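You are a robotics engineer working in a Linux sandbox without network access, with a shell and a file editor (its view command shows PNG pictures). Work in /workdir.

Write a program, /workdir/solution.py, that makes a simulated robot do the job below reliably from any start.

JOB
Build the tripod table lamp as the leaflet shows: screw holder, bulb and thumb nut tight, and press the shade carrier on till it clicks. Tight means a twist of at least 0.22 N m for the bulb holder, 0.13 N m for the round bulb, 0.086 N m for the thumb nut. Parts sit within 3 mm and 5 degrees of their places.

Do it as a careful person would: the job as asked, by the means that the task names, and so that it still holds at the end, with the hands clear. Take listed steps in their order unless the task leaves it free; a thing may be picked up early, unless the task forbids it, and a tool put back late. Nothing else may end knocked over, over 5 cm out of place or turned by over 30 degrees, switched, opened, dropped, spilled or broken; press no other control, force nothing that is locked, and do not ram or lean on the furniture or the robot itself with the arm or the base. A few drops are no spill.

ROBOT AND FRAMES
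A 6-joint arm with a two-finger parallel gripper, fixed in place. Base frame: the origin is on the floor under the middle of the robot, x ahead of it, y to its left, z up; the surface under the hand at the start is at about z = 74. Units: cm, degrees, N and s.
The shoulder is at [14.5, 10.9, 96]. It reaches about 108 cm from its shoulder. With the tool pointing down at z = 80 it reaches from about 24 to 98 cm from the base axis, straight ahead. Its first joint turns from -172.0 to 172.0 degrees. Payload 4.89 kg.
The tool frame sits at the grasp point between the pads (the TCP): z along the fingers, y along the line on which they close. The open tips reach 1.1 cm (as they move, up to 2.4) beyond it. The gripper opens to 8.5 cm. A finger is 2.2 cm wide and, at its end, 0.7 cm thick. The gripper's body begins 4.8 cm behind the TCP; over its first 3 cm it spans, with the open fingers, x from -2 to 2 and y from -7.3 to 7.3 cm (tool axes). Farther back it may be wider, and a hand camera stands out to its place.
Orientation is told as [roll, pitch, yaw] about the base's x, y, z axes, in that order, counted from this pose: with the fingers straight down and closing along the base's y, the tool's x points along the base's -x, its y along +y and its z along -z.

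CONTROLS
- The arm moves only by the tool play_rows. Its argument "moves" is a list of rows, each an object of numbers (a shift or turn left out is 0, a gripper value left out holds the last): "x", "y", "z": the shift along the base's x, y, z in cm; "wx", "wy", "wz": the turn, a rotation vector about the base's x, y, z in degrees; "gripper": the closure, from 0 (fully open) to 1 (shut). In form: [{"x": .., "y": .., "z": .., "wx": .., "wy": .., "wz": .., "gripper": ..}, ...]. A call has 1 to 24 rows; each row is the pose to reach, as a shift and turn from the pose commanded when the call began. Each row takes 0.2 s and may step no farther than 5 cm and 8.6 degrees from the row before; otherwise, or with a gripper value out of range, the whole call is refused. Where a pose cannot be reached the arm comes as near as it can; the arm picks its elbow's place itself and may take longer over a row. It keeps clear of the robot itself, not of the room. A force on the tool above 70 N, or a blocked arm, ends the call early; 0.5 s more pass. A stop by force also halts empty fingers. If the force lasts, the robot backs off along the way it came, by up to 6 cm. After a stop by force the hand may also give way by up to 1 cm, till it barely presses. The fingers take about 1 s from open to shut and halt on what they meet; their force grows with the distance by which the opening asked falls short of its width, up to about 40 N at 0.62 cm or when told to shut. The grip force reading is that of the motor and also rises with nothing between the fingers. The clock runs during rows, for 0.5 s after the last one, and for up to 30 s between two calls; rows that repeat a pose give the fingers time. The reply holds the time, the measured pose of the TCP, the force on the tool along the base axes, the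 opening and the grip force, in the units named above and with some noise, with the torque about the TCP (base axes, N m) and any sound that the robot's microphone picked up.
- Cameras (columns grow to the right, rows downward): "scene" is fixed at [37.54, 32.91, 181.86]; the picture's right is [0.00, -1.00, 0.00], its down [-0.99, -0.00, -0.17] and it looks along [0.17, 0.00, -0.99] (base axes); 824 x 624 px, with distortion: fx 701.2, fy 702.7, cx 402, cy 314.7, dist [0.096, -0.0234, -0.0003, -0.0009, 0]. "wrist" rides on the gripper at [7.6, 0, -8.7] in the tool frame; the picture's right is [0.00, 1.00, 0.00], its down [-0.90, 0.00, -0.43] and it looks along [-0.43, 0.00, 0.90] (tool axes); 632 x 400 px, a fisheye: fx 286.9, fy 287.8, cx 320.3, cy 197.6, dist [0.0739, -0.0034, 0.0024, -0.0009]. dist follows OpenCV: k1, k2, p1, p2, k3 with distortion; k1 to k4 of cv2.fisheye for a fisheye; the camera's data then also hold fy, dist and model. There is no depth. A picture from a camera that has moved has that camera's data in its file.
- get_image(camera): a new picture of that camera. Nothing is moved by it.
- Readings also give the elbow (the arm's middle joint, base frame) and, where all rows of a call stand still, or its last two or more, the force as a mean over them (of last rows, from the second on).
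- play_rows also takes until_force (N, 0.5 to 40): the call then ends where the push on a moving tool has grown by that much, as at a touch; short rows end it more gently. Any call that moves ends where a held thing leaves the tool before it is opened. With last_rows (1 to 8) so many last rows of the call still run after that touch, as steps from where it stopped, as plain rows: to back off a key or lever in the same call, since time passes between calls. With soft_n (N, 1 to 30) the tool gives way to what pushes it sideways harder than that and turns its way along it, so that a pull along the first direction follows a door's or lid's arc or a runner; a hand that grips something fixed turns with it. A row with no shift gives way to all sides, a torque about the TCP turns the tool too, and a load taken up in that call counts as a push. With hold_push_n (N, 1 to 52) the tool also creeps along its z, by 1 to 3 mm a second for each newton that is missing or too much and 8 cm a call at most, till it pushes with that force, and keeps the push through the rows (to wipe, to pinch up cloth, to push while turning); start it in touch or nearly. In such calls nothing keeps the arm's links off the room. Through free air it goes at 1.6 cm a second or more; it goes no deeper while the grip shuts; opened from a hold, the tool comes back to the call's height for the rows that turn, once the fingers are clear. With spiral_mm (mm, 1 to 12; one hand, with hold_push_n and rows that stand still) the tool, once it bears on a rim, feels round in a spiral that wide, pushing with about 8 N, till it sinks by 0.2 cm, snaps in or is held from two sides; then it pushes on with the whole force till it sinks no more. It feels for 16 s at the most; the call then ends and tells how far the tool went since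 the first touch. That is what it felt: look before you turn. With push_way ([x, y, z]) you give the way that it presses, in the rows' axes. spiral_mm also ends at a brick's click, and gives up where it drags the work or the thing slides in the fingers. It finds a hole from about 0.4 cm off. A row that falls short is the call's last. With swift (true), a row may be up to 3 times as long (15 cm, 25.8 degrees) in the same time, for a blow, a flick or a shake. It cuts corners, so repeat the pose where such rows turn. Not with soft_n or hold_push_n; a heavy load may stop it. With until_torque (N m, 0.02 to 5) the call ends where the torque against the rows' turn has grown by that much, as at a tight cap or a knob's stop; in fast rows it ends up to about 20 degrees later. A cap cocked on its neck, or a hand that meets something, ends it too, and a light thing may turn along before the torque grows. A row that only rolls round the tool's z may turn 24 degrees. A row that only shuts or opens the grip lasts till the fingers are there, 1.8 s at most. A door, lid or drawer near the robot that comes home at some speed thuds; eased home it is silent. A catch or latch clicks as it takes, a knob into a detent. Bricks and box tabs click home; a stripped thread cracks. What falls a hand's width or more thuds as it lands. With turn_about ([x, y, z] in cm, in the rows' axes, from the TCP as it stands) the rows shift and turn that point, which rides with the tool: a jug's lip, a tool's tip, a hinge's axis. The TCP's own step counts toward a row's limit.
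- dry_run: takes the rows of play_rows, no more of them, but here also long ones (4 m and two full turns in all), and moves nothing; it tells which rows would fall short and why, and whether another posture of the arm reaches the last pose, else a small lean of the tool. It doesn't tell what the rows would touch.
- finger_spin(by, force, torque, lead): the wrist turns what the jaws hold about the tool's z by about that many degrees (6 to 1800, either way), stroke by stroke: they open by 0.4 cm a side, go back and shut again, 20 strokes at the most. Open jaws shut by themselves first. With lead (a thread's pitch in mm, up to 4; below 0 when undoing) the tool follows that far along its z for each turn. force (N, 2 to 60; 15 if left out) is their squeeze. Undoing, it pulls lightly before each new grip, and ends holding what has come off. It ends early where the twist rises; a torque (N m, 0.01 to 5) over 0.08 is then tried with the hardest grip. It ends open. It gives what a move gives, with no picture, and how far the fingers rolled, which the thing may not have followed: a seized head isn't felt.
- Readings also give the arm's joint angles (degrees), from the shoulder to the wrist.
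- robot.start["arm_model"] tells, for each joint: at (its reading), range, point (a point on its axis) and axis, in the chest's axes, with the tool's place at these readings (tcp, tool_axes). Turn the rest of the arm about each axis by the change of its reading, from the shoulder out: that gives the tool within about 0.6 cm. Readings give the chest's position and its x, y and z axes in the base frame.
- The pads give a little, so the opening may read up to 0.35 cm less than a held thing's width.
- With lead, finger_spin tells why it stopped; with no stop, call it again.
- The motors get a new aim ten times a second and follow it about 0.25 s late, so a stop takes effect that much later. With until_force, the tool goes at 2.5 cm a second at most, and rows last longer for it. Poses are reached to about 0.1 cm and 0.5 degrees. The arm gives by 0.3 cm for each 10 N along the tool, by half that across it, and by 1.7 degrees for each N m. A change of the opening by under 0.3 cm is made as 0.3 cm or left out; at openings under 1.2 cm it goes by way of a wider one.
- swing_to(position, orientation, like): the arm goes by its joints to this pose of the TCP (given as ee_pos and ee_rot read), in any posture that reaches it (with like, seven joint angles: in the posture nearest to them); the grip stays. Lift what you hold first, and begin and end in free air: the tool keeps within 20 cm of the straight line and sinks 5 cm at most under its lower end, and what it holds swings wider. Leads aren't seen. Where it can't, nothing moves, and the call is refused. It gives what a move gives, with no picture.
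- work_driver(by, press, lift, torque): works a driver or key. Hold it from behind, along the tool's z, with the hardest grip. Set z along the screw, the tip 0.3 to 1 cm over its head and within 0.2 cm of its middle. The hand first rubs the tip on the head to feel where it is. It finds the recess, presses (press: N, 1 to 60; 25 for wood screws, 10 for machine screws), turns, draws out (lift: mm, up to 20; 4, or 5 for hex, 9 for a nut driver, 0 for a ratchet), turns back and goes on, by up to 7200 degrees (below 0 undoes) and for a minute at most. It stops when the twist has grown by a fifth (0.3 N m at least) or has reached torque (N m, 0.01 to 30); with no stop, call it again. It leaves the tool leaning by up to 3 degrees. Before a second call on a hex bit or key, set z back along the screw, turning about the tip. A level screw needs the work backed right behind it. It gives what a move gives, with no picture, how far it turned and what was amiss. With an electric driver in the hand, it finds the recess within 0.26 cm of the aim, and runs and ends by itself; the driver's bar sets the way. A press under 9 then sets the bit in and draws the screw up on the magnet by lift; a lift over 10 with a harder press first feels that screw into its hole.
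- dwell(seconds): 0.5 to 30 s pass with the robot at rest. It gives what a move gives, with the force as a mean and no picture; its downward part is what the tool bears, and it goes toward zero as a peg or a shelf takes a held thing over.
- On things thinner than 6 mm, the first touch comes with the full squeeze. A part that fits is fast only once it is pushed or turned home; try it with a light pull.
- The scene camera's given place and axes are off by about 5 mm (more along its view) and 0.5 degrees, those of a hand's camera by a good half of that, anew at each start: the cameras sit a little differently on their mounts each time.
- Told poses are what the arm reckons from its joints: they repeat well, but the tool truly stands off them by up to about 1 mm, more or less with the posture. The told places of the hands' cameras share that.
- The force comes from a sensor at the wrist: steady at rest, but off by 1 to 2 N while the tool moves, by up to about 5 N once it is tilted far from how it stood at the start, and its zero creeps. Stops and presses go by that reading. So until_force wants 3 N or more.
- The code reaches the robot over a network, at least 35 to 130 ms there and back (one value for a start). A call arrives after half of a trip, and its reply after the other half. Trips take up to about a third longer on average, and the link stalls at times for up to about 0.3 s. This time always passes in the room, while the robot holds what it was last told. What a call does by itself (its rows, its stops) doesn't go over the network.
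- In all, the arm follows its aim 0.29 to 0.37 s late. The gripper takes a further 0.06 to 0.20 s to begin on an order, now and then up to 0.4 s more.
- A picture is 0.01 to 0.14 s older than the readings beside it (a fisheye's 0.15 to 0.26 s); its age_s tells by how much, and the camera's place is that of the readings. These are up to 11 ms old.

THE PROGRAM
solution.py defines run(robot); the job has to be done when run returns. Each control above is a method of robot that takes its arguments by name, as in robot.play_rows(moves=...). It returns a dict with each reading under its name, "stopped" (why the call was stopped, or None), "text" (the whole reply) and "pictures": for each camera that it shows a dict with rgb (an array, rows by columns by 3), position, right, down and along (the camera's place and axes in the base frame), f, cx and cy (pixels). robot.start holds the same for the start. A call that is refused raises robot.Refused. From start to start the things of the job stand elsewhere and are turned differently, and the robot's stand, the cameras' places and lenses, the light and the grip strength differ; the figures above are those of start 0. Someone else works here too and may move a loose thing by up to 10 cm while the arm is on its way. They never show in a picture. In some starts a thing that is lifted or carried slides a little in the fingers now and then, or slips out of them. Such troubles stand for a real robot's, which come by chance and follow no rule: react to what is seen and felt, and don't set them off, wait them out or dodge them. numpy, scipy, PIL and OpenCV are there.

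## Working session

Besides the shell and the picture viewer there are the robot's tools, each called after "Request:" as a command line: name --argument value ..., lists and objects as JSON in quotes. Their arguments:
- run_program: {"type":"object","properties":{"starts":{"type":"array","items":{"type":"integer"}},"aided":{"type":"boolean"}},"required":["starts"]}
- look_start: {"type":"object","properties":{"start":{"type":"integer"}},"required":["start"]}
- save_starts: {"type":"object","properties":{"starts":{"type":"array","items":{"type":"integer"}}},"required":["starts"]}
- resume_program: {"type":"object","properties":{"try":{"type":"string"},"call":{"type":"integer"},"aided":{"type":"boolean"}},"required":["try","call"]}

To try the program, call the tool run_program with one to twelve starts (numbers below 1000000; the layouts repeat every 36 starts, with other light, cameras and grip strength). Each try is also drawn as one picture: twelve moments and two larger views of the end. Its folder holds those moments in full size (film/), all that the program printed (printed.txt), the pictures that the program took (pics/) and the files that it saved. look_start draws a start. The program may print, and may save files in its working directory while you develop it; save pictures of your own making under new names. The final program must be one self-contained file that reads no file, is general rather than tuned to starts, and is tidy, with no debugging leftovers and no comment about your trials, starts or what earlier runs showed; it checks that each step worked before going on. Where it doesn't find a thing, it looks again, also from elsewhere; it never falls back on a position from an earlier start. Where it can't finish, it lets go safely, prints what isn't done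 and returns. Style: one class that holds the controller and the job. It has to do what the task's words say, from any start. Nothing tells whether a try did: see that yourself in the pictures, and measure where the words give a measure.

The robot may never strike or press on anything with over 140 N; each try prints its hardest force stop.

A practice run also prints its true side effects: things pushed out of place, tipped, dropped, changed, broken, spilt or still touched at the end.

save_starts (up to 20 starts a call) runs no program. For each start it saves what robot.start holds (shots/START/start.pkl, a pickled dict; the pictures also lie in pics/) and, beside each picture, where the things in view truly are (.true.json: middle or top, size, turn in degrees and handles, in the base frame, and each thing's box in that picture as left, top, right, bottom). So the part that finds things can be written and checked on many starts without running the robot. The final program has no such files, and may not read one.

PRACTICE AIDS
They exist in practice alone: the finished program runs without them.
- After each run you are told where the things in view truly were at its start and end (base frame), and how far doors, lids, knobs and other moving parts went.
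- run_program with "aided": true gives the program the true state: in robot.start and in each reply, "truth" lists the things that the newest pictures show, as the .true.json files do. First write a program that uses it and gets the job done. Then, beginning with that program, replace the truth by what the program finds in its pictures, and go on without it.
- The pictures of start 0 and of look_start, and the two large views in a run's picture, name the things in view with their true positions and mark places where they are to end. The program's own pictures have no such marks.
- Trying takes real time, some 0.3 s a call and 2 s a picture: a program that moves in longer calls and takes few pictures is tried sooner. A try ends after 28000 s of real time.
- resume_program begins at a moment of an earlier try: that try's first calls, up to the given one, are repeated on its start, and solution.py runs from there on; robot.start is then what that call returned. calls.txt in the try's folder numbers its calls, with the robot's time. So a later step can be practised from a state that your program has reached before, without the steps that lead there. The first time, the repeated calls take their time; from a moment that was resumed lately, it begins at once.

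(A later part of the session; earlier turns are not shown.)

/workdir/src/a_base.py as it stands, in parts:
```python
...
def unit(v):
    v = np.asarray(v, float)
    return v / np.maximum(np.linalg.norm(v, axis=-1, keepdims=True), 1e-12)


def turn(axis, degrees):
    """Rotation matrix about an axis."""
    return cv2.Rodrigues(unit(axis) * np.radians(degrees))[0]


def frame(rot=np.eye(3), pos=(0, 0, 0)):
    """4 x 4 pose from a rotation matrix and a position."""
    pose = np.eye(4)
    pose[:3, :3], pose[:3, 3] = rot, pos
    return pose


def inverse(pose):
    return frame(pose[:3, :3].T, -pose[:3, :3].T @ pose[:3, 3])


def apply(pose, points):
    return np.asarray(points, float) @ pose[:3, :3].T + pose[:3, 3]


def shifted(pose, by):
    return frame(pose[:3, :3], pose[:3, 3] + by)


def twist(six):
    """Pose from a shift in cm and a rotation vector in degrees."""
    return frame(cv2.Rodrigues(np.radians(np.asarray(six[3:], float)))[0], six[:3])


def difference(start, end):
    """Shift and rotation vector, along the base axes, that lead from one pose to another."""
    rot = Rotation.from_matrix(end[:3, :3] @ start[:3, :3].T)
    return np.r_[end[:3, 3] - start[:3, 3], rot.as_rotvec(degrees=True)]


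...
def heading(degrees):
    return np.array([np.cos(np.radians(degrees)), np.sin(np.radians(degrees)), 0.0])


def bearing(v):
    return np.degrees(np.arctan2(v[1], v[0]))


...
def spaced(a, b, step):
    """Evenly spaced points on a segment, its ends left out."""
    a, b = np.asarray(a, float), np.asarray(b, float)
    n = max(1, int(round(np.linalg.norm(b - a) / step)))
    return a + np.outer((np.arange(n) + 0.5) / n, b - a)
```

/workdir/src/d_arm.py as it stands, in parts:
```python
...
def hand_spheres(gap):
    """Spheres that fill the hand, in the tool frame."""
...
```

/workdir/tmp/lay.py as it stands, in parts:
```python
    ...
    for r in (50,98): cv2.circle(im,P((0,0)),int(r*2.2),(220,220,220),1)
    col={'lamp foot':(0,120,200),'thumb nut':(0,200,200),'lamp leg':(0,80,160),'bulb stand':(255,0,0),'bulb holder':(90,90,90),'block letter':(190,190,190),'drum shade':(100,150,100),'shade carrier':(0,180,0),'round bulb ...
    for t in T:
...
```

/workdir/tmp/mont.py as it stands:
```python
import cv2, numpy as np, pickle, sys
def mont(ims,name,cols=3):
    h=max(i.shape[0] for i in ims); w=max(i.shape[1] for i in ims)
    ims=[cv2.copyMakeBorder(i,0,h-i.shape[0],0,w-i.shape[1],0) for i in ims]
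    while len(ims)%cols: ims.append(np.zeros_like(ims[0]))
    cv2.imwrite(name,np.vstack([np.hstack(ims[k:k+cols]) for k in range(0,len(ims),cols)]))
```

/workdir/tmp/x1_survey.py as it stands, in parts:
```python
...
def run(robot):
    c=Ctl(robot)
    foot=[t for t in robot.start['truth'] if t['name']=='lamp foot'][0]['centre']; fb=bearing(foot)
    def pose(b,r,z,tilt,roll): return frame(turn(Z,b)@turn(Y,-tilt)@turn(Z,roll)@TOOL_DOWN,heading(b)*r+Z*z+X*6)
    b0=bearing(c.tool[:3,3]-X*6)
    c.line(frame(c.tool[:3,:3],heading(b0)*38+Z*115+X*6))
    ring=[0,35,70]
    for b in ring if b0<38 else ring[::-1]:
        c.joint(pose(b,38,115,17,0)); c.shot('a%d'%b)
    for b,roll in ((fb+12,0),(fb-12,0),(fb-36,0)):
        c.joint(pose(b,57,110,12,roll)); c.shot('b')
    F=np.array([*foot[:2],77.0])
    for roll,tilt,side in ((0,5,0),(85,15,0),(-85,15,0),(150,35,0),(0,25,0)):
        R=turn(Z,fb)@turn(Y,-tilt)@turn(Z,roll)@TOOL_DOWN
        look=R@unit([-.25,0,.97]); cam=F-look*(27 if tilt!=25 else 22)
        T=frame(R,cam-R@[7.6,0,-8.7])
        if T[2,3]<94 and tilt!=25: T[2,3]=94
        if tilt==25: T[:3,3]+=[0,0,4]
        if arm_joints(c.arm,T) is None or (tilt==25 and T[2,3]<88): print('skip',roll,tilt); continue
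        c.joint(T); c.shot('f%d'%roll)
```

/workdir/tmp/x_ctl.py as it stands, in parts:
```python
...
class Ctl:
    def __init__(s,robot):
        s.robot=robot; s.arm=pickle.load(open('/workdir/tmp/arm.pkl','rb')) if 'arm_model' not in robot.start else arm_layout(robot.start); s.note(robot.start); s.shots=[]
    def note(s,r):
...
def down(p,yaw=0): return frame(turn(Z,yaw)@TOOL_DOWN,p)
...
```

```bash
cd /workdir && cat > src/b_shapes.py <<'EOF'
# ---------------------------------------------------------------- the parts
# A shape is a list of pieces (kind, surface, data). Round parts stand on their origin, z up.
# A surface weighs the two picture channels, lightness and warmth, in which its outline shows.

WOOD, BRASS, WHITE, BLUE = (0.2, 0.8), (0.3, 0.8), (1.3, 0.4), (0.4, 0.8)
CLOTH, HOLE, STEEL = (1.0, 1.6), (1.0, 0.0), None

SOCKET_RADIUS, SOCKET_FLOOR, FOOT_TOP, ROD_TOP = 5.4, 1.0, 2.3, 16.2
LEG_HALF, LEG_OFFSET, LEG_KINK, LEG_WIDTH, LEG_THICK = 6.6, 1.98, 4.91, 0.65, 0.7
GLOBE_HEIGHT, GLOBE_RADIUS = 4.75, 1.95
SADDLE_TOP, STUD_TOP, BOSS_BOTTOM, BOSS_TOP = 9.71, 11.95, 9.14, 10.58


def lathe(surface, *outline):
    """A round piece; its outline (radius, height) runs anticlockwise."""
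    return "lathe", surface, np.array(outline, float)


def tube(surface, inner, outer, low, high):
    return lathe(surface, (inner, low), (outer, low), (outer, high), (inner, high))


def wire(surface, a, b, radius):
    return "wire", surface, np.array([[*a, radius], [*b, radius]], float)


def round_hole(radius, height):
    return "mark", HOLE, np.array([heading(a) * radius + Z * height for a in range(0, 360, 20)])


def socket_hole(degrees):
    corners = [(SOCKET_RADIUS + 0.66 * i, 0.76 * j, FOOT_TOP) for i, j in ((1, 1), (-1, 1), (-1, -1), (1, -1))]
    return "mark", HOLE, np.array(corners) @ turn(Z, degrees).T


def leg_piece():
    half = np.array([(LEG_OFFSET - LEG_WIDTH, -LEG_KINK), (LEG_OFFSET - LEG_WIDTH, -LEG_HALF),
                     (LEG_OFFSET + LEG_WIDTH, -LEG_HALF), (LEG_OFFSET + LEG_WIDTH, -LEG_KINK)])
    return "prism", WOOD, np.vstack([half, -half])


def globe_outline():
    arc = np.radians(np.arange(-25, 90, 11.5))
    return [*zip(GLOBE_RADIUS * np.cos(arc), GLOBE_HEIGHT + GLOBE_RADIUS * np.sin(arc)),
            (0, GLOBE_HEIGHT + GLOBE_RADIUS)]


SHAPES = {
    "foot": [tube(WOOD, 0, 7.49, 0, FOOT_TOP), tube(STEEL, 0, 0.68, FOOT_TOP, 14.2), tube(STEEL, 0, 0.49, 14.2, ROD_TOP),
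             socket_hole(0), socket_hole(120), socket_hole(240)],
    "leg": [leg_piece()],
    "hub": [tube(WOOD, 0, 2.86, 0, 2.0), round_hole(0.51, 2.0)],
    "holder": [lathe(WHITE, (0, 0), (2.8, 0), (2.8, 0.4), (2.23, 0.4), (2.23, 3.55), (0, 3.55)), round_hole(0.74, 3.55)],
    "stand": [tube(BLUE, 0, 2.4, 0, 2.0), round_hole(0.8, 2.0)],
    "bulb": [lathe(WHITE, (0, 1.4), (1.04, 1.4), (1.2, 2.7), (1.49, 3.46), *globe_outline()), tube(STEEL, 0, 0.55, 0, 1.4)],
    "carrier": [tube(BRASS, 2.33, 2.68, 0, 1.17), tube(BRASS, 0, 1.07, 8.95, SADDLE_TOP),
                tube(BRASS, 0, 0.26, SADDLE_TOP, STUD_TOP),
                *(wire(BRASS, (2.64 * s, 0, 1.17), (2.64 * s, 0, 7.9), 0.19) for s in (1, -1)),
                *(wire(BRASS, (2.64 * s, 0, 7.9), (s, 0, 9.27), 0.19) for s in (1, -1))],
    "shade": [tube(BRASS, 0, 1.18, BOSS_BOTTOM, BOSS_TOP), round_hole(0.31, BOSS_TOP), tube(CLOTH, 8.53, 8.83, 0, 10.03),
              *(wire(BRASS, heading(a) * 1.3 + Z * 9.5, heading(a) * 8.3 + Z * 9.5, 0.17) for a in (0, 120, 240))],
    "nut": [lathe(BRASS, (0, 0), (0.9, 0), (0.9, 0.4), (1.33, 0.4), (1.33, 1.75), (1.15, 2.0), (0.53, 2.3), (0, 2.4))],
}

# How a part can rest on the table: its pose there, and the turn after which it looks the same.
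UPRIGHT = frame()
RESTS = {
    "foot": [(UPRIGHT, 0)],
    "leg": [(frame(turn(X, 90 * s), Z * 0.73), 180) for s in (1, -1)],
    "hub": [(UPRIGHT, 0)],
    "holder": [(UPRIGHT, 0)],
    "stand": [(UPRIGHT, 0)],
    "bulb": [(frame(turn(Y, 73.5), Z * 0.53), 360), (frame(pos=Z * 0.4), 0)],
    "carrier": [*((frame(turn(Y, 101) @ turn(Z, 90 + roll), Z * 2.9), 360) for roll in (14, -14)),
                (frame(turn(Y, 90), Z * 2.75), 360), (UPRIGHT, 180)],
    "shade": [(UPRIGHT, 120)],
    "nut": [(UPRIGHT, 0)],
}


def polygon_distance(corners, points):
    """Signed distance of points in a plane from a polygon."""
    edge = np.roll(corners, -1, 0) - corners
    u, v = points[:, :1] - corners[:, 0], points[:, 1:] - corners[:, 1]
    t = np.clip((u * edge[:, 0] + v * edge[:, 1]) / (edge ** 2).sum(1), 0, 1)
    nearest = np.sqrt(((u - t * edge[:, 0]) ** 2 + (v - t * edge[:, 1]) ** 2).min(1))
    crossed = ((v >= 0) != (v >= edge[:, 1])) & ((u * edge[:, 1] < v * edge[:, 0]) == (edge[:, 1] > 0))
    return np.where(crossed.sum(1) % 2, -nearest, nearest)


def shape_distance(shape, points):
    """Signed distance of points, given in the shape's own frame."""
    nearest = np.full(len(points), np.inf)
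    for kind, _, data in shape:
        if kind == "lathe":
            d = polygon_distance(data, np.c_[np.hypot(points[:, 0], points[:, 1]), points[:, 2]])
        elif kind == "prism":
            a, b = polygon_distance(data, points[:, ::2]), abs(points[:, 1]) - LEG_THICK
            d = np.hypot(np.maximum(a, 0), np.maximum(b, 0)) + np.minimum(np.maximum(a, b), 0)
        elif kind == "wire":
            p, run = points - data[0, :3], data[1, :3] - data[0, :3]
            d = np.linalg.norm(p - np.outer(np.clip(p @ run / (run @ run), 0, 1), run), axis=1) - data[0, 3]
        else:
            continue
        nearest = np.minimum(nearest, d)
    return nearest


@functools.lru_cache(maxsize=None)
def part_box(kind):
    """Middle and half size of the box round a part."""
    cells = np.mgrid[-10:10.1:0.25, -10:10.1:0.25, -7:17.1:0.25].reshape(3, -1).T
    inside = cells[shape_distance(SHAPES[kind], cells) < 0.2]
    return (inside.max(0) + inside.min(0)) / 2, (inside.max(0) - inside.min(0)) / 2 + 0.15


@functools.lru_cache(maxsize=None)
def part_spheres(kind):
    """Spheres that cover a part, in its own frame."""
    middle, half = part_box(kind)
    step = max(0.7, np.median(half) / 5)
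    axes = [m + step * np.arange(-(h // step) - 1, h // step + 1.5) for m, h in zip(middle, half)]
    cells = np.stack(np.meshgrid(*axes), -1).reshape(-1, 3)
    cells = cells[shape_distance(SHAPES[kind], cells) < 0.45 * step]
    return np.c_[cells, np.full(len(cells), 0.65 * step)]


def part(kind, pose):
    return dict(kind=kind, pose=pose)


def centre(thing):
    return apply(thing["pose"], part_box(thing["kind"])[0])


def placed_spheres(thing):
    spheres = part_spheres(thing["kind"])
    return np.c_[apply(thing["pose"], spheres[:, :3]), spheres[:, 3]]


def part_distance(thing, points, within):
    """Distance of points from a part; beyond `within` it is only a lower bound."""
    middle, half = part_box(thing["kind"])
    local = apply(inverse(thing["pose"]), points)
    d = np.linalg.norm(np.maximum(abs(local - middle) - half, 0), axis=1)
    near = d <= within
    if near.any():
        d[near] = shape_distance(SHAPES[thing["kind"]], local[near])
    return d


def lathe_contour(outline, eye, step):
    """Points and tangents of a round piece's silhouette."""
    radius, towards = max(np.hypot(*eye[:2]), 1e-6), np.arctan2(eye[1], eye[0])
    edges = unit(np.roll(outline, -1, 0) - outline)
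    normals = edges[:, ::-1] * [1, -1]
    for i, (corner, normal, before) in enumerate(zip(outline, normals, np.roll(normals, 1, 0))):
        if normal[0] > 0.05:
            r, z = spaced(corner, outline[(i + 1) % len(outline)], step).T
            cosine = (r - normal[1] * (eye[2] - z) / normal[0]) / radius
            r, z, cosine = (v[abs(cosine) < 0.97] for v in (r, z, cosine))
            for around in (towards + np.arccos(cosine), towards - np.arccos(cosine)):
                out = np.c_[np.cos(around), np.sin(around), 0 * around]
                points = out * r[:, None] + Z * z[:, None]
                yield points, np.cross(out * normal[0] + Z * normal[1], points - eye)
        if corner[0] > 0.2 and before[0] * normal[1] > before[1] * normal[0]:
            around = np.linspace(0, 2 * np.pi, max(12, int(6.3 * corner[0] / step)), endpoint=False)
            sight = np.c_[radius * np.cos(around - towards) - corner[0], np.full(len(around), eye[2] - corner[1])]
            around = around[(sight @ normal) * (sight @ before) < 0]
            yield (np.c_[corner[0] * np.cos(around), corner[0] * np.sin(around), np.full(len(around), corner[1])],
                   np.c_[-np.sin(around), np.cos(around), 0 * around])


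def piece_contour(kind, data, eye, step):
    """Points and tangents of the lines that a piece shows to an eye."""
    if kind == "lathe":
        yield from lathe_contour(data, eye, step)
    elif kind == "wire":
        run = data[1, :3] - data[0, :3]
        points = spaced(data[0, :3], data[1, :3], 1.5 * step)
        for side in (1, -1):
            yield points + side * data[0, 3] * unit(np.cross(run, points - eye)), points * 0 + run
    else:
        corners = data if kind == "mark" else np.insert(data, 1, 0, axis=1)
        for a, b in zip(corners, np.roll(corners, -1, 0)):
            trim = unit(b - a) * min(0.15, 0.2 * np.linalg.norm(b - a))
            points = spaced(a + trim, b - trim, step)
            if kind == "mark":
                yield points, points * 0 + b - a
                continue
            for side in (1, -1):
                if (side * eye[1] > LEG_THICK) != ((eye - a) @ np.cross(Y, b - a) > 0):
                    yield points + side * LEG_THICK * Y, points * 0 + b - a


def contour(thing, eye):
    """Points, tangents and channel weights of a part's outline, in its own frame."""
    step = max(0.15, np.linalg.norm(eye - centre(thing)) / 130)
    eye = apply(inverse(thing["pose"]), eye)
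    rows = np.vstack([np.c_[points, unit(tangents), np.tile(surface, (len(points), 1))]
                      for kind, surface, data in SHAPES[thing["kind"]] if surface
                      for points, tangents in piece_contour(kind, data, eye, step)])
    return rows[:, :3], rows[:, 3:6], rows[:, 6:]


EOF
cat > src/c_vision.py <<'EOF'
# ---------------------------------------------------------------- pictures

FIELD_OF_VIEW = np.radians(62)
AREA = np.array([(-50.0, -70.0), (130.0, 130.0)])
SLICE_CELL, SLICE_HEIGHTS = 0.4, (0.7, 1.3, 2.0, 2.7, 3.4, 5.1, 9.6)


def make_view(picture, tool, gap):
    u, _, v = np.linalg.svd(np.column_stack([picture[k] for k in ("right", "down", "along")]))
    return dict(rgb=np.asarray(picture["rgb"], np.float32), told=frame(u @ v, picture["position"]), tool=tool, gap=gap,
                focal=np.array([picture["f"], picture["fy"]]), middle=np.array([picture["cx"], picture["cy"]]),
                bend=np.r_[np.array(picture["dist"])[::-1], 1.0])


def project(view, points):
    """Fisheye pixels of points in the base frame."""
    p = (points - view["pose"][:3, 3]) @ view["pose"][:3, :3]
    radius = np.maximum(np.hypot(p[..., 0], p[..., 1]), 1e-9)
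    off_axis = np.arctan2(radius, p[..., 2])
    return p[..., :2] * (off_axis * np.polyval(view["bend"], off_axis ** 2) / radius)[..., None] * view["focal"] + view["middle"]


def sample(image, pixels, interpolation=cv2.INTER_LINEAR):
    """Values of an image at a 2-D array of pixels; zero outside it."""
    return cv2.remap(image, pixels.astype(np.float32), None, interpolation)


def blot(view, mask, spheres):
    """Clears the pixels of a mask that spheres cover."""
    local = apply(inverse(view["pose"]), spheres[:, :3])
    ranges = np.linalg.norm(local, axis=1)
    ahead = (ranges > 1.3 * spheres[:, 3]) & (local[:, 2] > 0.2 * ranges)
    sizes = 1.15 * view["focal"][0] * np.arcsin(spheres[ahead, 3] / ranges[ahead])
    for pixel, size in zip(project(view, spheres[ahead, :3]), sizes):
        cv2.circle(mask, (int(pixel[0]), int(pixel[1])), int(size) + 2, 0, -1)
    return mask


def aim(view, mount, doubt=0.1):
    """Sets a view's camera pose from the mount's correction and masks the hand in it."""
    view["pose"] = view["told"] @ mount
    mask = np.zeros(view["rgb"].shape[:2], np.uint8)
    rim = view["focal"][0] * FIELD_OF_VIEW * np.polyval(view["bend"], FIELD_OF_VIEW ** 2)
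    cv2.circle(mask, tuple(int(c) for c in view["middle"]), int(rim), 1, -1)
    mask[:3] = mask[-3:] = mask[:, :3] = mask[:, -3:] = 0
    hand = hand_spheres(round(view["gap"], 1))
    hand = hand[hand[:, 2] > -9]
    view["mask"] = blot(view, mask, np.c_[apply(view["tool"], hand[:, :3]), hand[:, 3] + doubt])


def table_colour(views, level):
    """The table's colour: what most of the surface within the arm's reach shows."""
    spots = np.array([[heading(b) * r + Z * level for b in range(0, 60)] for r in range(40, 80)])
    colours = np.vstack([sample(v["rgb"], project(v, spots))[sample(v["mask"], project(v, spots)) > 0] for v in views])
    warmth = (colours[:, 0] - colours[:, 2]) / (colours.sum(1) + 30)
    return np.median(colours[warmth < np.percentile(warmth, 50)], axis=0)


def develop(view, table):
    """Adds the lightness and warmth channels, in which the table is neutral grey."""
    rgb = view["rgb"] / table.astype(np.float32)
    light, red = rgb.mean(2), rgb[..., 0] - rgb[..., 2]
    view["channels"] = np.dstack([light, red / np.sqrt(light + 0.08)])
    view["light"], view["warm"] = light, cv2.GaussianBlur(red / (light + 0.15), None, 0.7)


def outline_in(view, thing, others):
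    """The part of a thing's contour that neither it, nor the hand, nor other things hide."""
    eye = view["pose"][:3, 3]
    local, tangents, weights = contour(thing, eye)
    points = apply(thing["pose"], local)
    seen = sample(view["mask"], project(view, points)[None], cv2.INTER_NEAREST)[0] > 0
    steps = np.r_[0.15, 0.3, np.arange(0.5, min(36, np.linalg.norm(centre(thing) - eye)), 0.4)]
    rays = (points[seen, None] + unit(eye - points[seen])[:, None] * steps[:, None]).reshape(-1, 3)
    limits = np.tile(np.minimum(0.03 * steps, 0.1) - 0.05, seen.sum())
    hidden = part_distance(thing, rays, 0.05) < limits
    sight = unit(eye - centre(thing))
    for other in others:
        reach = sum(np.linalg.norm(part_box(t["kind"])[1]) for t in (thing, other))
        if other is not thing and np.linalg.norm(np.cross(centre(other) - centre(thing), sight)) < reach:
            hidden |= part_distance(other, rays, 0.15) < 0.15
    seen[seen] = ~hidden.reshape(-1, len(steps)).any(1)
    return local[seen], tangents[seen], weights[seen]


def find_edges(view, pixels, normals, weights, reach):
    """Offset and strength of the best edge across each contour point, within `reach` pixels."""
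    steps = np.arange(-np.ceil(reach) - 1.5, np.ceil(reach) + 1.6, 0.5)
    lines = pixels[:, None] + normals[:, None] * steps[:, None]
    along = (normals[:, ::-1] * [1, -1])[:, None]
    profile = sum(sample(view["channels"], lines + k * along, cv2.INTER_CUBIC) for k in (-1, 0, 1)) / 3
    slope = 2 * np.linalg.norm(ndimage.gaussian_filter1d(profile, 1.4, axis=1, order=1) * weights[:, None], axis=2)
    peaks = (slope[:, 1:-1] >= slope[:, 2:]) & (slope[:, 1:-1] >= slope[:, :-2])
    merit = np.minimum(slope[:, 1:-1], 0.2) * peaks * np.exp(-(steps[1:-1] / reach) ** 2)
    best, rows = merit.argmax(1) + 1, np.arange(len(pixels))
    a, b, c = (slope[rows, best + k] for k in (-1, 0, 1))
    offsets = steps[best] + 0.5 * np.clip(0.5 * (a - c) / np.minimum(a - 2 * b + c, -1e-9), -1, 1)
    return offsets, np.clip((b - 0.015) / 0.06, 0, 1) * (merit.max(1) > 0)


def compare(view, pose, outline, reach):
    """Contour points, how their edge offsets change as they move, the offsets and their strengths."""
    local, tangents, weights = outline
    points = apply(pose, local)
    pixels = project(view, points)
    rates = np.stack([project(view, points + 0.01 * axis) - pixels for axis in (X, Y, Z)], -1) / 0.01
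    normals = unit(np.einsum("nij,nj->ni", rates, tangents @ pose[:3, :3].T))[:, ::-1] * [1, -1]
    slopes = np.einsum("ni,nij->nj", normals, rates)
    reach = max(1.8, reach * np.median(np.linalg.norm(slopes, axis=1)))
    return (points, slopes, *find_edges(view, pixels, normals, weights, reach), reach)


def motion_rates(about, points, slopes):
    """Change of the edge offsets with shifts along and turns about a frame's axes."""
    return np.c_[slopes @ about[:3, :3], np.radians(np.cross(points - about[:3, 3], slopes) @ about[:3, :3])]


def adjust(fits, reaches, others=(), camera=(0,) * 6):
    """Moves things, and the camera on its mount, until contours lie on edges.

    A fit is (thing, views, about, slack): the thing may shift along and turn about the axes of the
    frame `about` by about `slack` (cm, degrees). Returns the correction to the mount.
    """
    slack = np.concatenate([fit[3] for fit in fits] + [camera]).astype(float)
    starts = [fit[0]["pose"] for fit in fits]
    cameras = {id(view): (view, view["pose"]) for fit in fits for view in fit[1]}
    state = np.zeros(len(slack))
    for stage, reach in enumerate(reaches):
        if stage % 3 == 0:
            outlines = [(i, view, outline_in(view, fit[0], others)) for i, fit in enumerate(fits) for view in fit[1]]
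        blocks = []
        for i, view, outline in outlines:
            if len(outline[0]) >= 5:
                points, slopes, offsets, strengths, pixels = compare(view, fits[i][0]["pose"], outline, reach)
                rates = np.zeros((len(points), len(slack)))
                rates[:, 6 * i:6 * i + 6] = motion_rates(fits[i][2], points, slopes)
                rates[:, -6:] = -motion_rates(view["pose"], points, slopes)
                trust = strengths * min(1, 25 / len(points)) / 0.3 ** 2
                blocks.append(np.c_[rates * slack, offsets, trust, np.full(len(points), max(0.45, pixels / 4))])
        if not blocks:
            break
        table = np.vstack(blocks)
        rates, (offsets, trust, scale), change = table[:, :-3], table[:, -3:].T, 0 * state
        for _ in range(6):
            weighted = rates.T * trust / (1 + ((rates @ change - offsets) / scale) ** 2)
            change = np.linalg.solve(weighted @ rates + np.eye(len(state)), weighted @ offsets - state)
        state += change
        moves = (state * slack).reshape(-1, 6)
        for (thing, _, about, _), start, move in zip(fits, starts, moves):
            thing["pose"] = about @ twist(move) @ inverse(about) @ start
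        for view, pose in cameras.values():
            view["pose"] = pose @ twist(moves[-1])
    return twist((state * slack)[-6:])


def agreement(thing, view, others=()):
    """Share of a thing's visible contour that lies on edges in a view, and the number of its points."""
    outline = outline_in(view, thing, others)
    if len(outline[0]) < 8:
        return 0.0, 0
    _, slopes, offsets, strengths, _ = compare(view, thing["pose"], outline, 0.12)
    tolerance = np.maximum(1.0, 0.07 * np.linalg.norm(slopes, axis=1))
    return float(np.mean(strengths * np.exp(-(offsets / tolerance) ** 2))), len(offsets)


def score(thing, views, others=()):
    shares, counts = np.array([agreement(thing, view, others) for view in views] + [(0, 4)]).T
    return float(shares @ counts / counts.sum())


def best_views(thing, views, most):
    """The nearest views that show a thing's middle."""
    spot = centre(thing)
    showing = [v for v in views if sample(v["mask"], project(v, spot)[None, None], cv2.INTER_NEAREST).any()]
    return sorted(showing, key=lambda v: np.linalg.norm(v["pose"][:3, 3] - spot))[:most]


def resting_slack(thing, shift=1.0, level=0.0):
    """Frame and slack for fitting a thing that rests on the table."""
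    pose, kind = thing["pose"], thing["kind"]
    if kind in ("bulb", "carrier") and pose[2, 2] < 0.9:
        axes = turn(Z, bearing(pose[:3, 2]))
        return frame(axes, centre(thing)), (shift, shift, 0.1, 8 * (kind == "carrier"), 2, 10)
    return frame(pos=centre(thing)), (shift, shift, level, 0, 0, 10 * (kind in ("foot", "leg", "carrier", "shade")))


def grid(cell, height):
    xs, ys = (np.arange(low, high, cell) for low, high in AREA.T)
    return np.stack([*np.meshgrid(xs, ys, indexing="ij"), np.full((len(xs), len(ys)), height)], -1).astype(np.float32)


def tones(view):
    """How warm, how white and how blue each pixel is, from 0 to 1."""
    around = cv2.medianBlur(np.clip(view["light"] * 110, 0, 255).astype(np.uint8), 71) / np.float32(110)
    white = np.clip((view["light"] / (around + 0.02) - 1.0) / 0.25, 0, 1) * np.clip((0.3 - abs(view["warm"])) / 0.1, 0, 1)
    return np.dstack([np.clip((view["warm"] - 0.2) / 0.3, 0, 1), white, np.clip((-view["warm"] - 0.15) / 0.25, 0, 1)])


def colour_slices(views, level):
    """For each height, how well all views agree that a cell is warm, white or blue."""
    images = [np.dstack([np.log(0.1 + 0.9 * tones(v)), np.ones_like(v["light"])]) * v["mask"][..., None] for v in views]
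    slices = []
    for height in SLICE_HEIGHTS:
        cells = grid(SLICE_CELL, level + height)
        total = sum(sample(image, project(view, cells)) for view, image in zip(views, images))
        slices.append(np.exp((total[..., :3] - 1) / (total[..., 3:] + 0.43)))
    return slices


def template(kind, rest):
    """For each slice that cuts a resting part, a mask that counts its inside up and its surroundings down."""
    surface = SHAPES[kind][0][1]
    pieces = [piece for piece in SHAPES[kind] if piece[1] == surface]
    middle = centre(part(kind, rest)) * [1, 1, 0]
    n = int((max(part_box(kind)[1]) + 2.5) / SLICE_CELL)
    cells = np.mgrid[-n:n + 1, -n:n + 1, 0:1].reshape(3, -1).T * SLICE_CELL + middle
    d = np.array([shape_distance(pieces, apply(inverse(rest), cells + Z * h)) for h in SLICE_HEIGHTS])
    inside = (d < 0.15).reshape(len(d), 2 * n + 1, -1)
    around = ((d > 0.6) & (d < 1.6)).reshape(inside.shape) & inside.any((1, 2))[:, None, None]
    masks = (inside / inside.sum() - around / around.sum()).astype(np.float32)
    return {i: mask for i, mask in enumerate(masks) if mask.any()}, middle


def proposals(kind, slices, level, count):
    """Likely resting poses of a kind of part, best first."""
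    tone = {WHITE: 1, BLUE: 2}.get(SHAPES[kind][0][1], 0)
    planes = [np.ascontiguousarray(s[..., tone]) for s in slices]
    found = []
    for rest, period in RESTS[kind]:
        masks, middle = template(kind, rest)
        best, yaws = np.zeros_like(planes[0]), np.zeros_like(planes[0])
        for yaw in range(0, max(period, 1), 15 if kind == "bulb" else 6):
            fit = 0
            for i, mask in masks.items():
                spin = cv2.getRotationMatrix2D((len(mask) // 2,) * 2, yaw, 1)
                fit = fit + cv2.filter2D(planes[i], -1, cv2.warpAffine(mask, spin, mask.shape))
            yaws[fit > best], best = yaw, np.maximum(best, fit)
        for i, j in np.argwhere((best == ndimage.maximum_filter(best, 11)) & (best > 0.05)):
            spot = frame(turn(Z, yaws[i, j]), [*(AREA[0] + SLICE_CELL * np.array([i, j])), level])
            found.append((best[i, j], spot @ shifted(rest, -middle)))
    return [part(kind, pose) for _, pose in sorted(found, key=lambda f: -f[0])[:count]]


def face_sockets(foot, views):
    """Turns the foot's frame till its sockets lie on the dark holes."""
    spots = apply(foot["pose"], [[heading(a + b) * SOCKET_RADIUS + Z * FOOT_TOP for a in range(120)] for b in (0, 120, 240)])
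    light = sum(np.where(sample(v["mask"], project(v, spots)), sample(v["light"], project(v, spots)), 1) for v in views)
    foot["pose"] = foot["pose"] @ frame(turn(Z, ndimage.gaussian_filter1d(light.sum(0), 4, mode="wrap").argmin()))


def overlaps(a, b):
    """Whether two things would have to share much of their room."""
    return max((part_distance(t, placed_spheres(u)[:, :3], 0.2) < 0.2).mean() for t, u in ((a, b), (b, a))) > 0.2


def detect(kind, count, views, slices, level, known):
    """Finds up to `count` loose parts of a kind, each checked by its outline in several views."""
    found = []
    for thing in proposals(kind, slices, level, 5 + 3 * count):
        sure = [t for merit, t in found if merit > 0.65]
        near = best_views(thing, views, 5)
        if len(sure) == count:
            break
        if len(near) < 2 or any(overlaps(thing, t) for t in known + sure):
            continue
        if kind == "foot":
            face_sockets(thing, near)
        adjust([(thing, near, *resting_slack(thing))], (0.7, 0.5, 0.35, 0.25, 0.15), known)
        found.append((score(thing, near, known), thing))
    chosen = []
    for merit, thing in sorted(found, key=lambda f: -f[0]):
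        thing["merit"] = merit
        if merit > 0.1 and len(chosen) < count and not any(overlaps(thing, t) for t in chosen):
            chosen.append(thing)
    return chosen


EOF
cat > tmp/lib.py <<'EOF'
import pickle,glob,sys,time,os
os.chdir('/workdir')
for f in ('a_base','b_shapes','c_vision','d_arm'): exec(compile(open(f'src/{f}.py').read(),f'src/{f}.py','exec'))
sys.path.insert(0,'tmp')
from mont import mont
NAMES={'lamp foot':'foot','lamp leg':'leg','lamp hub':'hub','drum shade':'shade','bulb holder':'holder','round bulb':'bulb','shade carrier':'carrier','thumb nut':'nut','bulb stand':'stand'}
def load(d):
    S=pickle.load(open(d,'rb')); V=[]
    for s in S:
        v=make_view(s,s['tool'],s['gap']); v['name']=s['name']; v['truth']=s.get('truth'); V.append(v)
    return V
def draw(view,things,others=(),k=1):
    im=cv2.resize(view['rgb'][:,:,::-1].astype(np.uint8),None,fx=k,fy=k,interpolation=cv2.INTER_CUBIC)
    cs,_=cv2.findContours(view['mask'],cv2.RETR_LIST,cv2.CHAIN_APPROX_NONE); cv2.drawContours(im,[(c*k).astype(int) for c in cs],-1,(255,255,0),1)
    for t in things:
        o=outline_in(view,t,others)
        if len(o[0])<5: continue
        P,sl,off,st,_=compare(view,t['pose'],o,.12)
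        for p,f,s in zip((project(view,P)+.5)*k-.5,off,st): cv2.circle(im,(int(p[0]*16),int(p[1]*16)),10 if k<3 else 16,(255,0,0) if s<.4 else (0,255,0) if abs(f)<.8 else (0,0,255),-1,cv2.LINE_AA,4)
    cv2.putText(im,str(view.get('name')),(5,25),0,.8,(0,0,255),2)
    return im
def crop(view,t,others=(),size=300):
    P=project(view,placed_spheres(t)[:,:3]); lo,hi=np.clip(P.min(0),0,[632,400]),np.clip(P.max(0),0,[632,400]); c=(lo+hi)/2; r=max(hi-lo)/2+10; k=size/2/r
    im=cv2.warpAffine(view['rgb'][:,:,::-1].astype(np.uint8),np.array([[k,0,size/2-k*c[0]],[0,k,size/2-k*c[1]]]),(size,size),flags=cv2.INTER_CUBIC)
    o=outline_in(view,t,others)
    if len(o[0])>=5:
        P,sl,off,st,_=compare(view,t['pose'],o,.12)
        for p,f,s in zip((project(view,P)-c)*k+size/2,off,st): cv2.circle(im,(int(p[0]*16),int(p[1]*16)),16,(255,0,0) if s<.4 else (0,255,0) if abs(f)<.8 else (0,0,255),-1,cv2.LINE_AA,4)
    cv2.putText(im,'%s %.2f'%(view.get('name'),agreement(t,view,others)[0]),(3,15),0,.5,(0,0,255),1)
    return im
def err(t,truth):
    c=[np.array(u['centre']) for u in truth if NAMES.get(u['name'])==t['kind']]
    if not c: return np.full(3,np.nan)
    p=apply(t['pose'],[0,0,{'foot':8.1,'leg':0,'hub':1,'holder':1.8,'stand':1,'bulb':3.35,'carrier':6,'shade':5.3,'nut':1.2}[t['kind']]])
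    return min((p-x for x in c),key=np.linalg.norm)
EOF
cat > tmp/t_det.py <<'EOF'
exec(open('/workdir/tmp/lib.py').read())
np.set_printoptions(precision=2,suppress=True,linewidth=150)
for d in sys.argv[1:]:
    V=load(glob.glob(f'runs/*_start{d}/shots.pkl')[-1] if '_' not in d else f'runs/{d}/shots.pkl'); R=[v for v in V if v['name'][0]!='f']; F=[v for v in V if v['name'][0]=='f']
    t0=time.time()
    for v in V: aim(v,frame(),1.0)
    tc=table_colour(R,74)
    for v in V: develop(v,tc)
    sl=colour_slices(R,74); t1=time.time()
    foot=proposals('foot',sl,74,1)[0]; near=best_views(foot,R,7); face_sockets(foot,near)
    m=adjust([(foot,near,*resting_slack(foot))],(1.5,1.2,.8,.5,.3,.2),(),(.5,.5,.5,.4,.4,.4))
    print(d,tc,'rough',difference(frame(),m),err(foot,R[-1]['truth']),round(score(foot,near),2))
    for v in V: aim(v,m,.3)
    sl=colour_slices(R,74); known=[foot]
    for kind,n in (('shade',1),('leg',3),('hub',1),('stand',1),('holder',1),('bulb',1),('carrier',1),('nut',1)):
        t2=time.time(); f=detect(kind,n,R,sl,74,known); known+=f
        print('  ',kind,[(round(t['merit'],2),err(t,R[-1]['truth'])) for t in f],round(time.time()-t2,1))
    print(t1-t0,time.time()-t0)
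    mont([draw(v,known,known,1.5) for v in R[2:6]],'tmp/m.png',2)
EOF
python3 tmp/t_det.py 024_start34
```

```text
024_start34 [131.65 134.09 131.88] rough [ 0.    1.05 -0.25 -0.12 -0.03  0.22] [0.26 0.69 0.  ] 0.86
   shade [(0.66, array([0.14, 0.7 , 0.  ]))] 0.6
   leg [(0.87, array([0.47, 0.64, 0.03])), (0.84, array([0.54, 0.61, 0.03])), (0.79, array([0.66, 0.59, 0.03]))] 1.9
   hub [(0.7, array([0.48, 0.48, 0.  ]))] 0.2
   stand [(0.47, array([nan, nan, nan]))] 0.3
   holder [(0.7, array([0.33, 0.4 , 0.  ]))] 0.3
   bulb [(0.76, array([ 0.46,  0.38, -0.05]))] 1.8
   carrier [(0.72, array([0.12, 0.54, 0.06]))] 14.8
   nut [(0.74, array([0.25, 0.44, 0.  ]))] 0.4
0.8832118511199951 22.36452031135559
```

View /workdir/tmp/m.png

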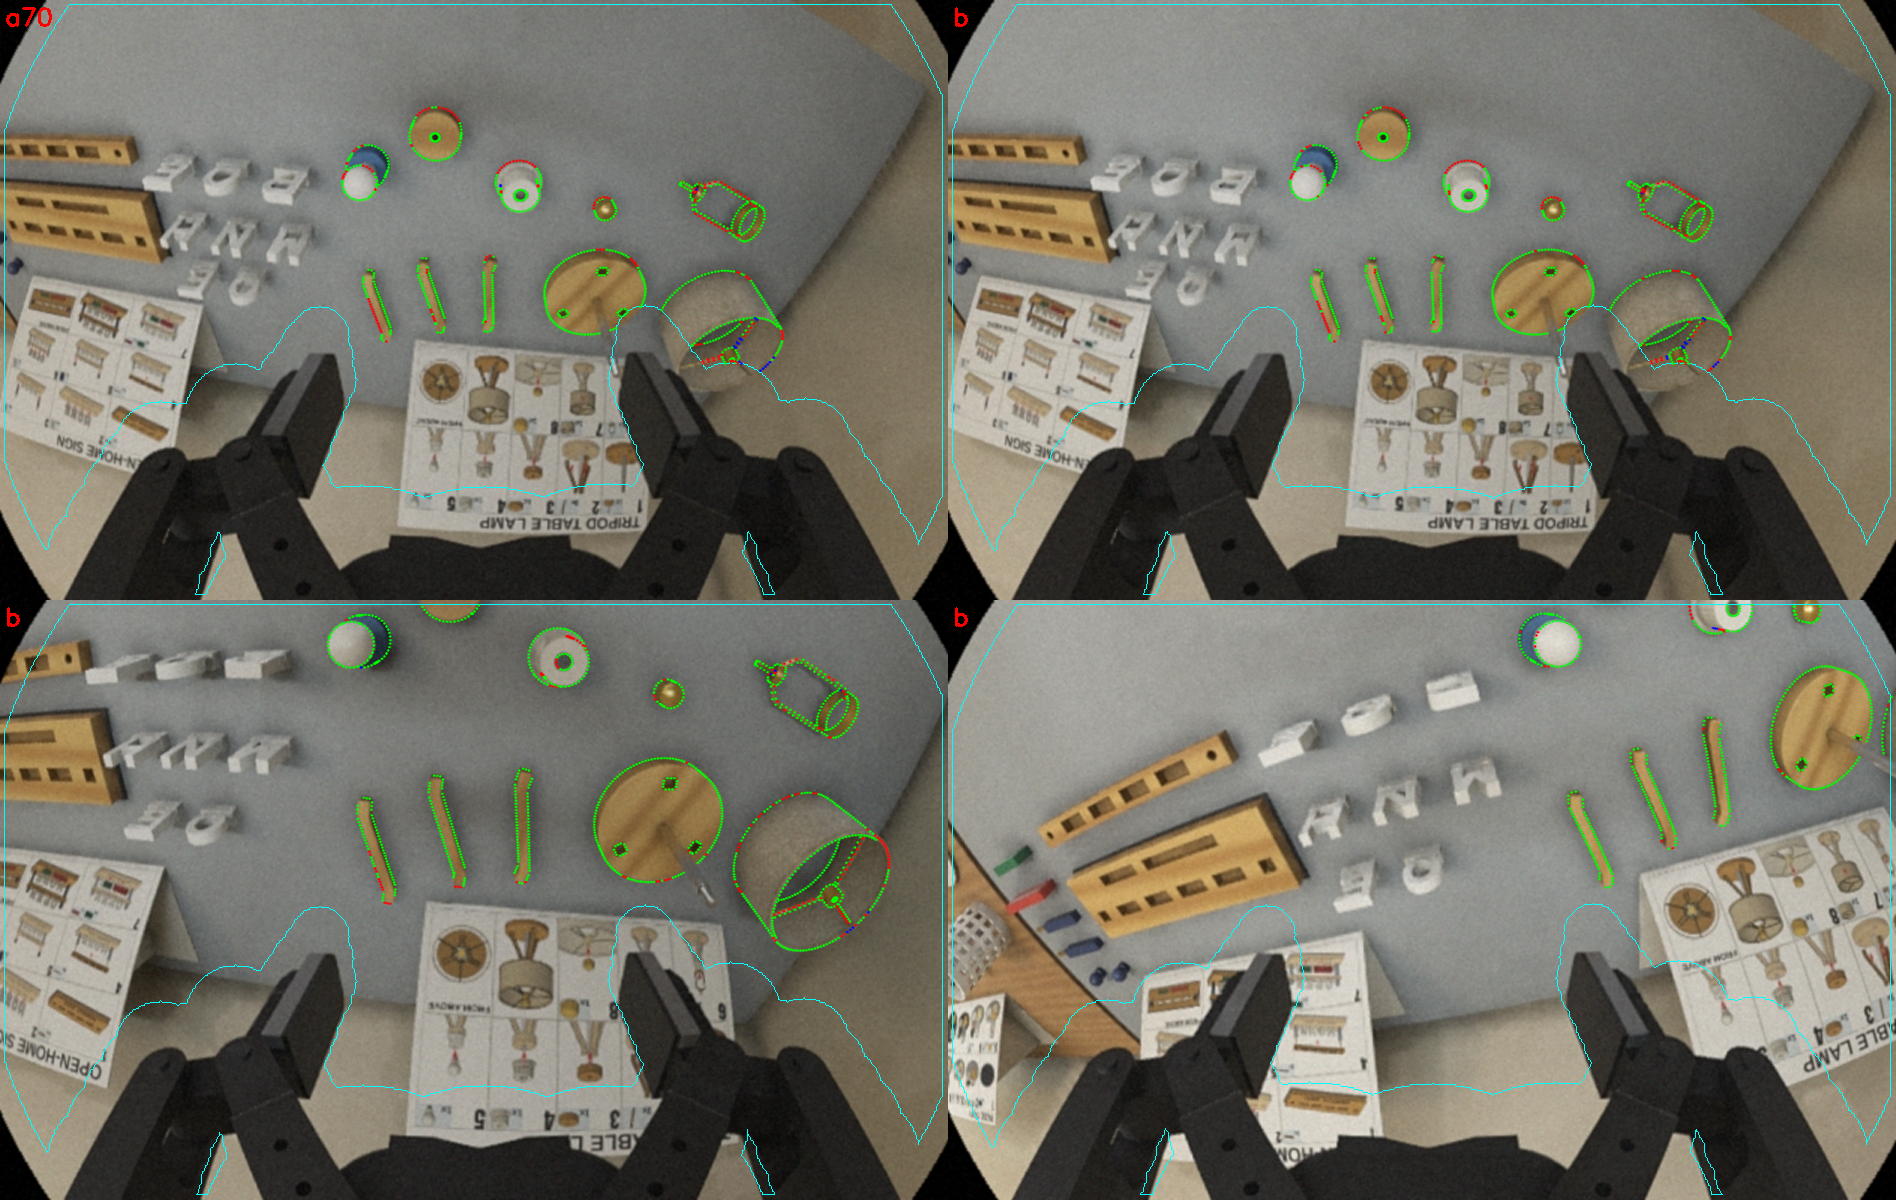

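```bash
cd /workdir && python3 - <<'EOF'
s=open('src/c_vision.py').read()
s=s.replace("AREA = np.array([(-50.0, -70.0), (130.0, 130.0)])","AREA = np.array([(-32.0, -52.0), (118.0, 112.0)])")
s=s.replace('15 if kind == "bulb" else 6','15 if kind == "bulb" else 9')
s+='''def bare_table(view):
    """Pixels that show bare table: wide, smooth, grey regions."""
    smooth = cv2.GaussianBlur(view["channels"], None, 1.5) * np.float32([1, 0.7])
    slope = np.sqrt((cv2.Sobel(smooth, -1, 1, 0) ** 2 + cv2.Sobel(smooth, -1, 0, 1) ** 2).sum(2)) / 8
    plain = (slope < 0.019) & (abs(smooth[..., 1]) < 0.1) & (smooth[..., 0] > 0.35) & (view["mask"] > 0)
    plain = cv2.morphologyEx(plain.astype(np.uint8), cv2.MORPH_OPEN, np.ones((3, 3), np.uint8))
    _, labels, stats, _ = cv2.connectedComponentsWithStats(plain, connectivity=4)
    wide = np.flatnonzero(stats[:, cv2.CC_STAT_AREA] > 2500)
    bare = np.isin(labels, wide[wide > 0]).astype(np.uint8)
    return cv2.morphologyEx(cv2.dilate(bare, np.ones((3, 3), np.uint8)), cv2.MORPH_CLOSE, np.ones((5, 5), np.uint8))


def obstacle_heights(views, known, level, base):
    """Height over the table of all that isn't a known part, in cells of 1 cm; what wasn't seen free is high."""
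    images = []
    for view in views:
        usable = view["mask"].copy()
        for thing in known:
            blot(view, usable, placed_spheres(thing) + [0, 0, 0, 0.4])
        images.append(np.dstack([bare_table(view) * usable, usable]).astype(np.float32))

    def votes(height):
        cells = grid(1.0, level + height)
        return sum(sample(image, project(view, cells)) for view, image in zip(views, images)).transpose(2, 0, 1)

    ground = grid(1.0, level)
    bare, seen = votes(0)
    free = bare > 0.45 * np.maximum(seen, 1)
    for thing in known:
        spheres = placed_spheres(thing)
        spots = np.clip(np.round(spheres[:, :2] - AREA[0]).astype(int), 0, np.array(free.shape) - 1)
        under = np.zeros_like(free)
        under[tuple(spots.T)] = True
        free |= ndimage.distance_transform_edt(~ndimage.binary_fill_holes(ndimage.binary_dilation(under))) < 1.6
    free = ndimage.binary_closing(free, np.ones((2, 2))) | free
    offsets = ground[..., :2] - base[:2]
    ranges = np.linalg.norm(offsets, axis=-1)
    sectors = np.round(np.degrees(np.arctan2(offsets[..., 1], offsets[..., 0])) / 2).astype(int) + 90
    front = np.full(181, np.inf)
    wide = ndimage.binary_erosion(free, iterations=2)
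    np.minimum.at(front, sectors[wide], ranges[wide])
    free |= ranges < np.where(front < 65, np.maximum(front, 40), 40)[sectors]
    heights = np.where(free, 0, np.inf)
    for height in np.arange(7.5, 30, 2.5):
        heights = np.where(votes(height)[0] > 1.5, np.minimum(heights, height), heights)
    return heights


'''
open('src/c_vision.py','w').write(s)
EOF
cat > tmp/t_map.py <<'EOF'
exec(open('/workdir/tmp/lib.py').read())
np.set_printoptions(precision=2,suppress=True,linewidth=150)
def showmap(H,known):
    im=cv2.applyColorMap(np.clip(H*8,0,255).astype(np.uint8),cv2.COLORMAP_JET); im[H==0]=255; im[np.isinf(H)]=70
    im=cv2.resize(im,None,fx=4,fy=4,interpolation=cv2.INTER_NEAREST)
    for t in known:
        for s in placed_spheres(t): cv2.circle(im,(int((s[1]-AREA[0,1]+.5)*4),int((s[0]-AREA[0,0]+.5)*4)),1,(0,120,0),-1)
    return im[::-1,::-1].copy()
if __name__=='__main__':
  ims=[]
  for d in sys.argv[1:]:
    V=load(glob.glob(f'runs/*_start{d}/shots.pkl')[-1] if '_' not in d else f'runs/{d}/shots.pkl'); R=V[:9]
    t0=time.time()
    for v in V: aim(v,frame(),1.0)
    tc=table_colour(R,74)
    for v in V: develop(v,tc)
    sl=colour_slices(R,74); t1=time.time()
    foot=proposals('foot',sl,74,1)[0]; near=best_views(foot,V,12); face_sockets(foot,near)
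    m=adjust([(foot,near,*resting_slack(foot,1,.1))],(1.5,1.2,.8,.5,.3,.2,.15),(),(.5,.5,.5,.4,.4,.4))
    print(d,tc,'cal',difference(frame(),m),err(foot,R[-1]['truth']),round(score(foot,near),2))
    for v in V: aim(v,m,.2)
    sl=colour_slices(R,74); known=[foot]
    for kind,n in (('shade',1),('leg',3),('hub',1),('holder',1),('bulb',1),('stand',1),('carrier',1),('nut',1)):
        t2=time.time(); f=detect(kind,n,R,sl,74,known); known+=f
        print('  ',kind,*['%.2f %s'%(t['merit'],err(t,[u for v in R for u in v['truth']])) for t in f],round(time.time()-t2,1))
    t1=time.time(); H=obstacle_heights(R,known,74,np.array([6,0,96])); print(time.time()-t1,time.time()-t0)
    im=R[4]['rgb'][:,:,::-1].astype(np.uint8); b=bare_table(R[4])>0; im[b]=im[b]*[.6,1,.6]
    ims+=[showmap(H,known),im]
  mont(ims[::2]+ims[1::2],'tmp/m.png',len(ims)//2)
EOF
python3 tmp/t_map.py 024_start34 023_start0 024_start15
```

```text
024_start34 [131.58 133.99 131.68] cal [ 0.13  0.2  -0.51 -0.29 -0.36  0.18] [ 0.02 -0.12 -0.14] 0.84
   shade 0.75 [ 0.03 -0.23  0.  ] 0.8
   leg 0.81 [ 0.13 -0.14  0.03] 0.79 [ 0.11 -0.19  0.03] 0.76 [ 0.05 -0.21  0.03] 1.1
   hub 0.70 [ 0.05 -0.22  0.  ] 0.2
   holder 0.65 [ 0.04 -0.26  0.  ] 0.2
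   bulb 0.83 [-0.02 -0.22 -0.05] 1.3
   stand 0.84 [ 0.02 -0.22  0.  ] 0.2
   carrier 0.73 [-0.01 -0.2  -0.14] 5.9
   nut 0.71 [-0.01 -0.16  0.  ] 0.4
0.2866530418395996 13.023094654083252
023_start0 [131.22 137.28 134.76] cal [-0.22  0.11 -0.86 -0.07  0.2   0.06] [-0.05  0.09 -0.05] 0.85
   shade 0.74 [0.01 0.1  0.  ] 0.3
   leg 0.77 [-0.04  0.06  0.03] 0.76 [-0.06  0.11  0.03] 0.75 [0.02 0.15 0.03] 0.7
   hub 0.70 [-0.03  0.09  0.  ] 0.1
   holder 0.26 [42.19 24.31  0.  ] 0.5
   bulb 0.81 [-0.07  0.06 -0.02] 0.9
   stand 0.0
   carrier 0.78 [-0.07  0.08  0.  ] 5.3
   nut 0.79 [-0.11  0.16  0.  ] 0.1
0.2562096118927002 10.184516429901123
024_start15 [126.28 130.   126.  ] cal [ 0.3  -0.29  0.06  0.07  0.29  0.22] [ 0.21 -0.03 -0.03] 0.86
   shade 0.67 [0.23 0.12 0.  ] 0.3
   leg 0.67 [ 0.26 -0.12  0.03] 0.66 [ 0.22 -0.13  0.03] 0.65 [ 0.22 -0.06  0.03] 0.9
   hub 0.70 [ 0.28 -0.01  0.  ] 0.1
   holder 0.70 [ 0.14 -0.09  0.  ] 0.3
   bulb 0.84 [ 0.14 -0.06 -0.11] 0.9
   stand 0.86 [ 0.12 -0.06  0.  ] 0.1
   carrier 0.55 [0.25 0.09 0.  ] 5.8
   nut 0.74 [0.21 0.11 0.  ] 0.1
0.26114392280578613 10.546612739562988
```

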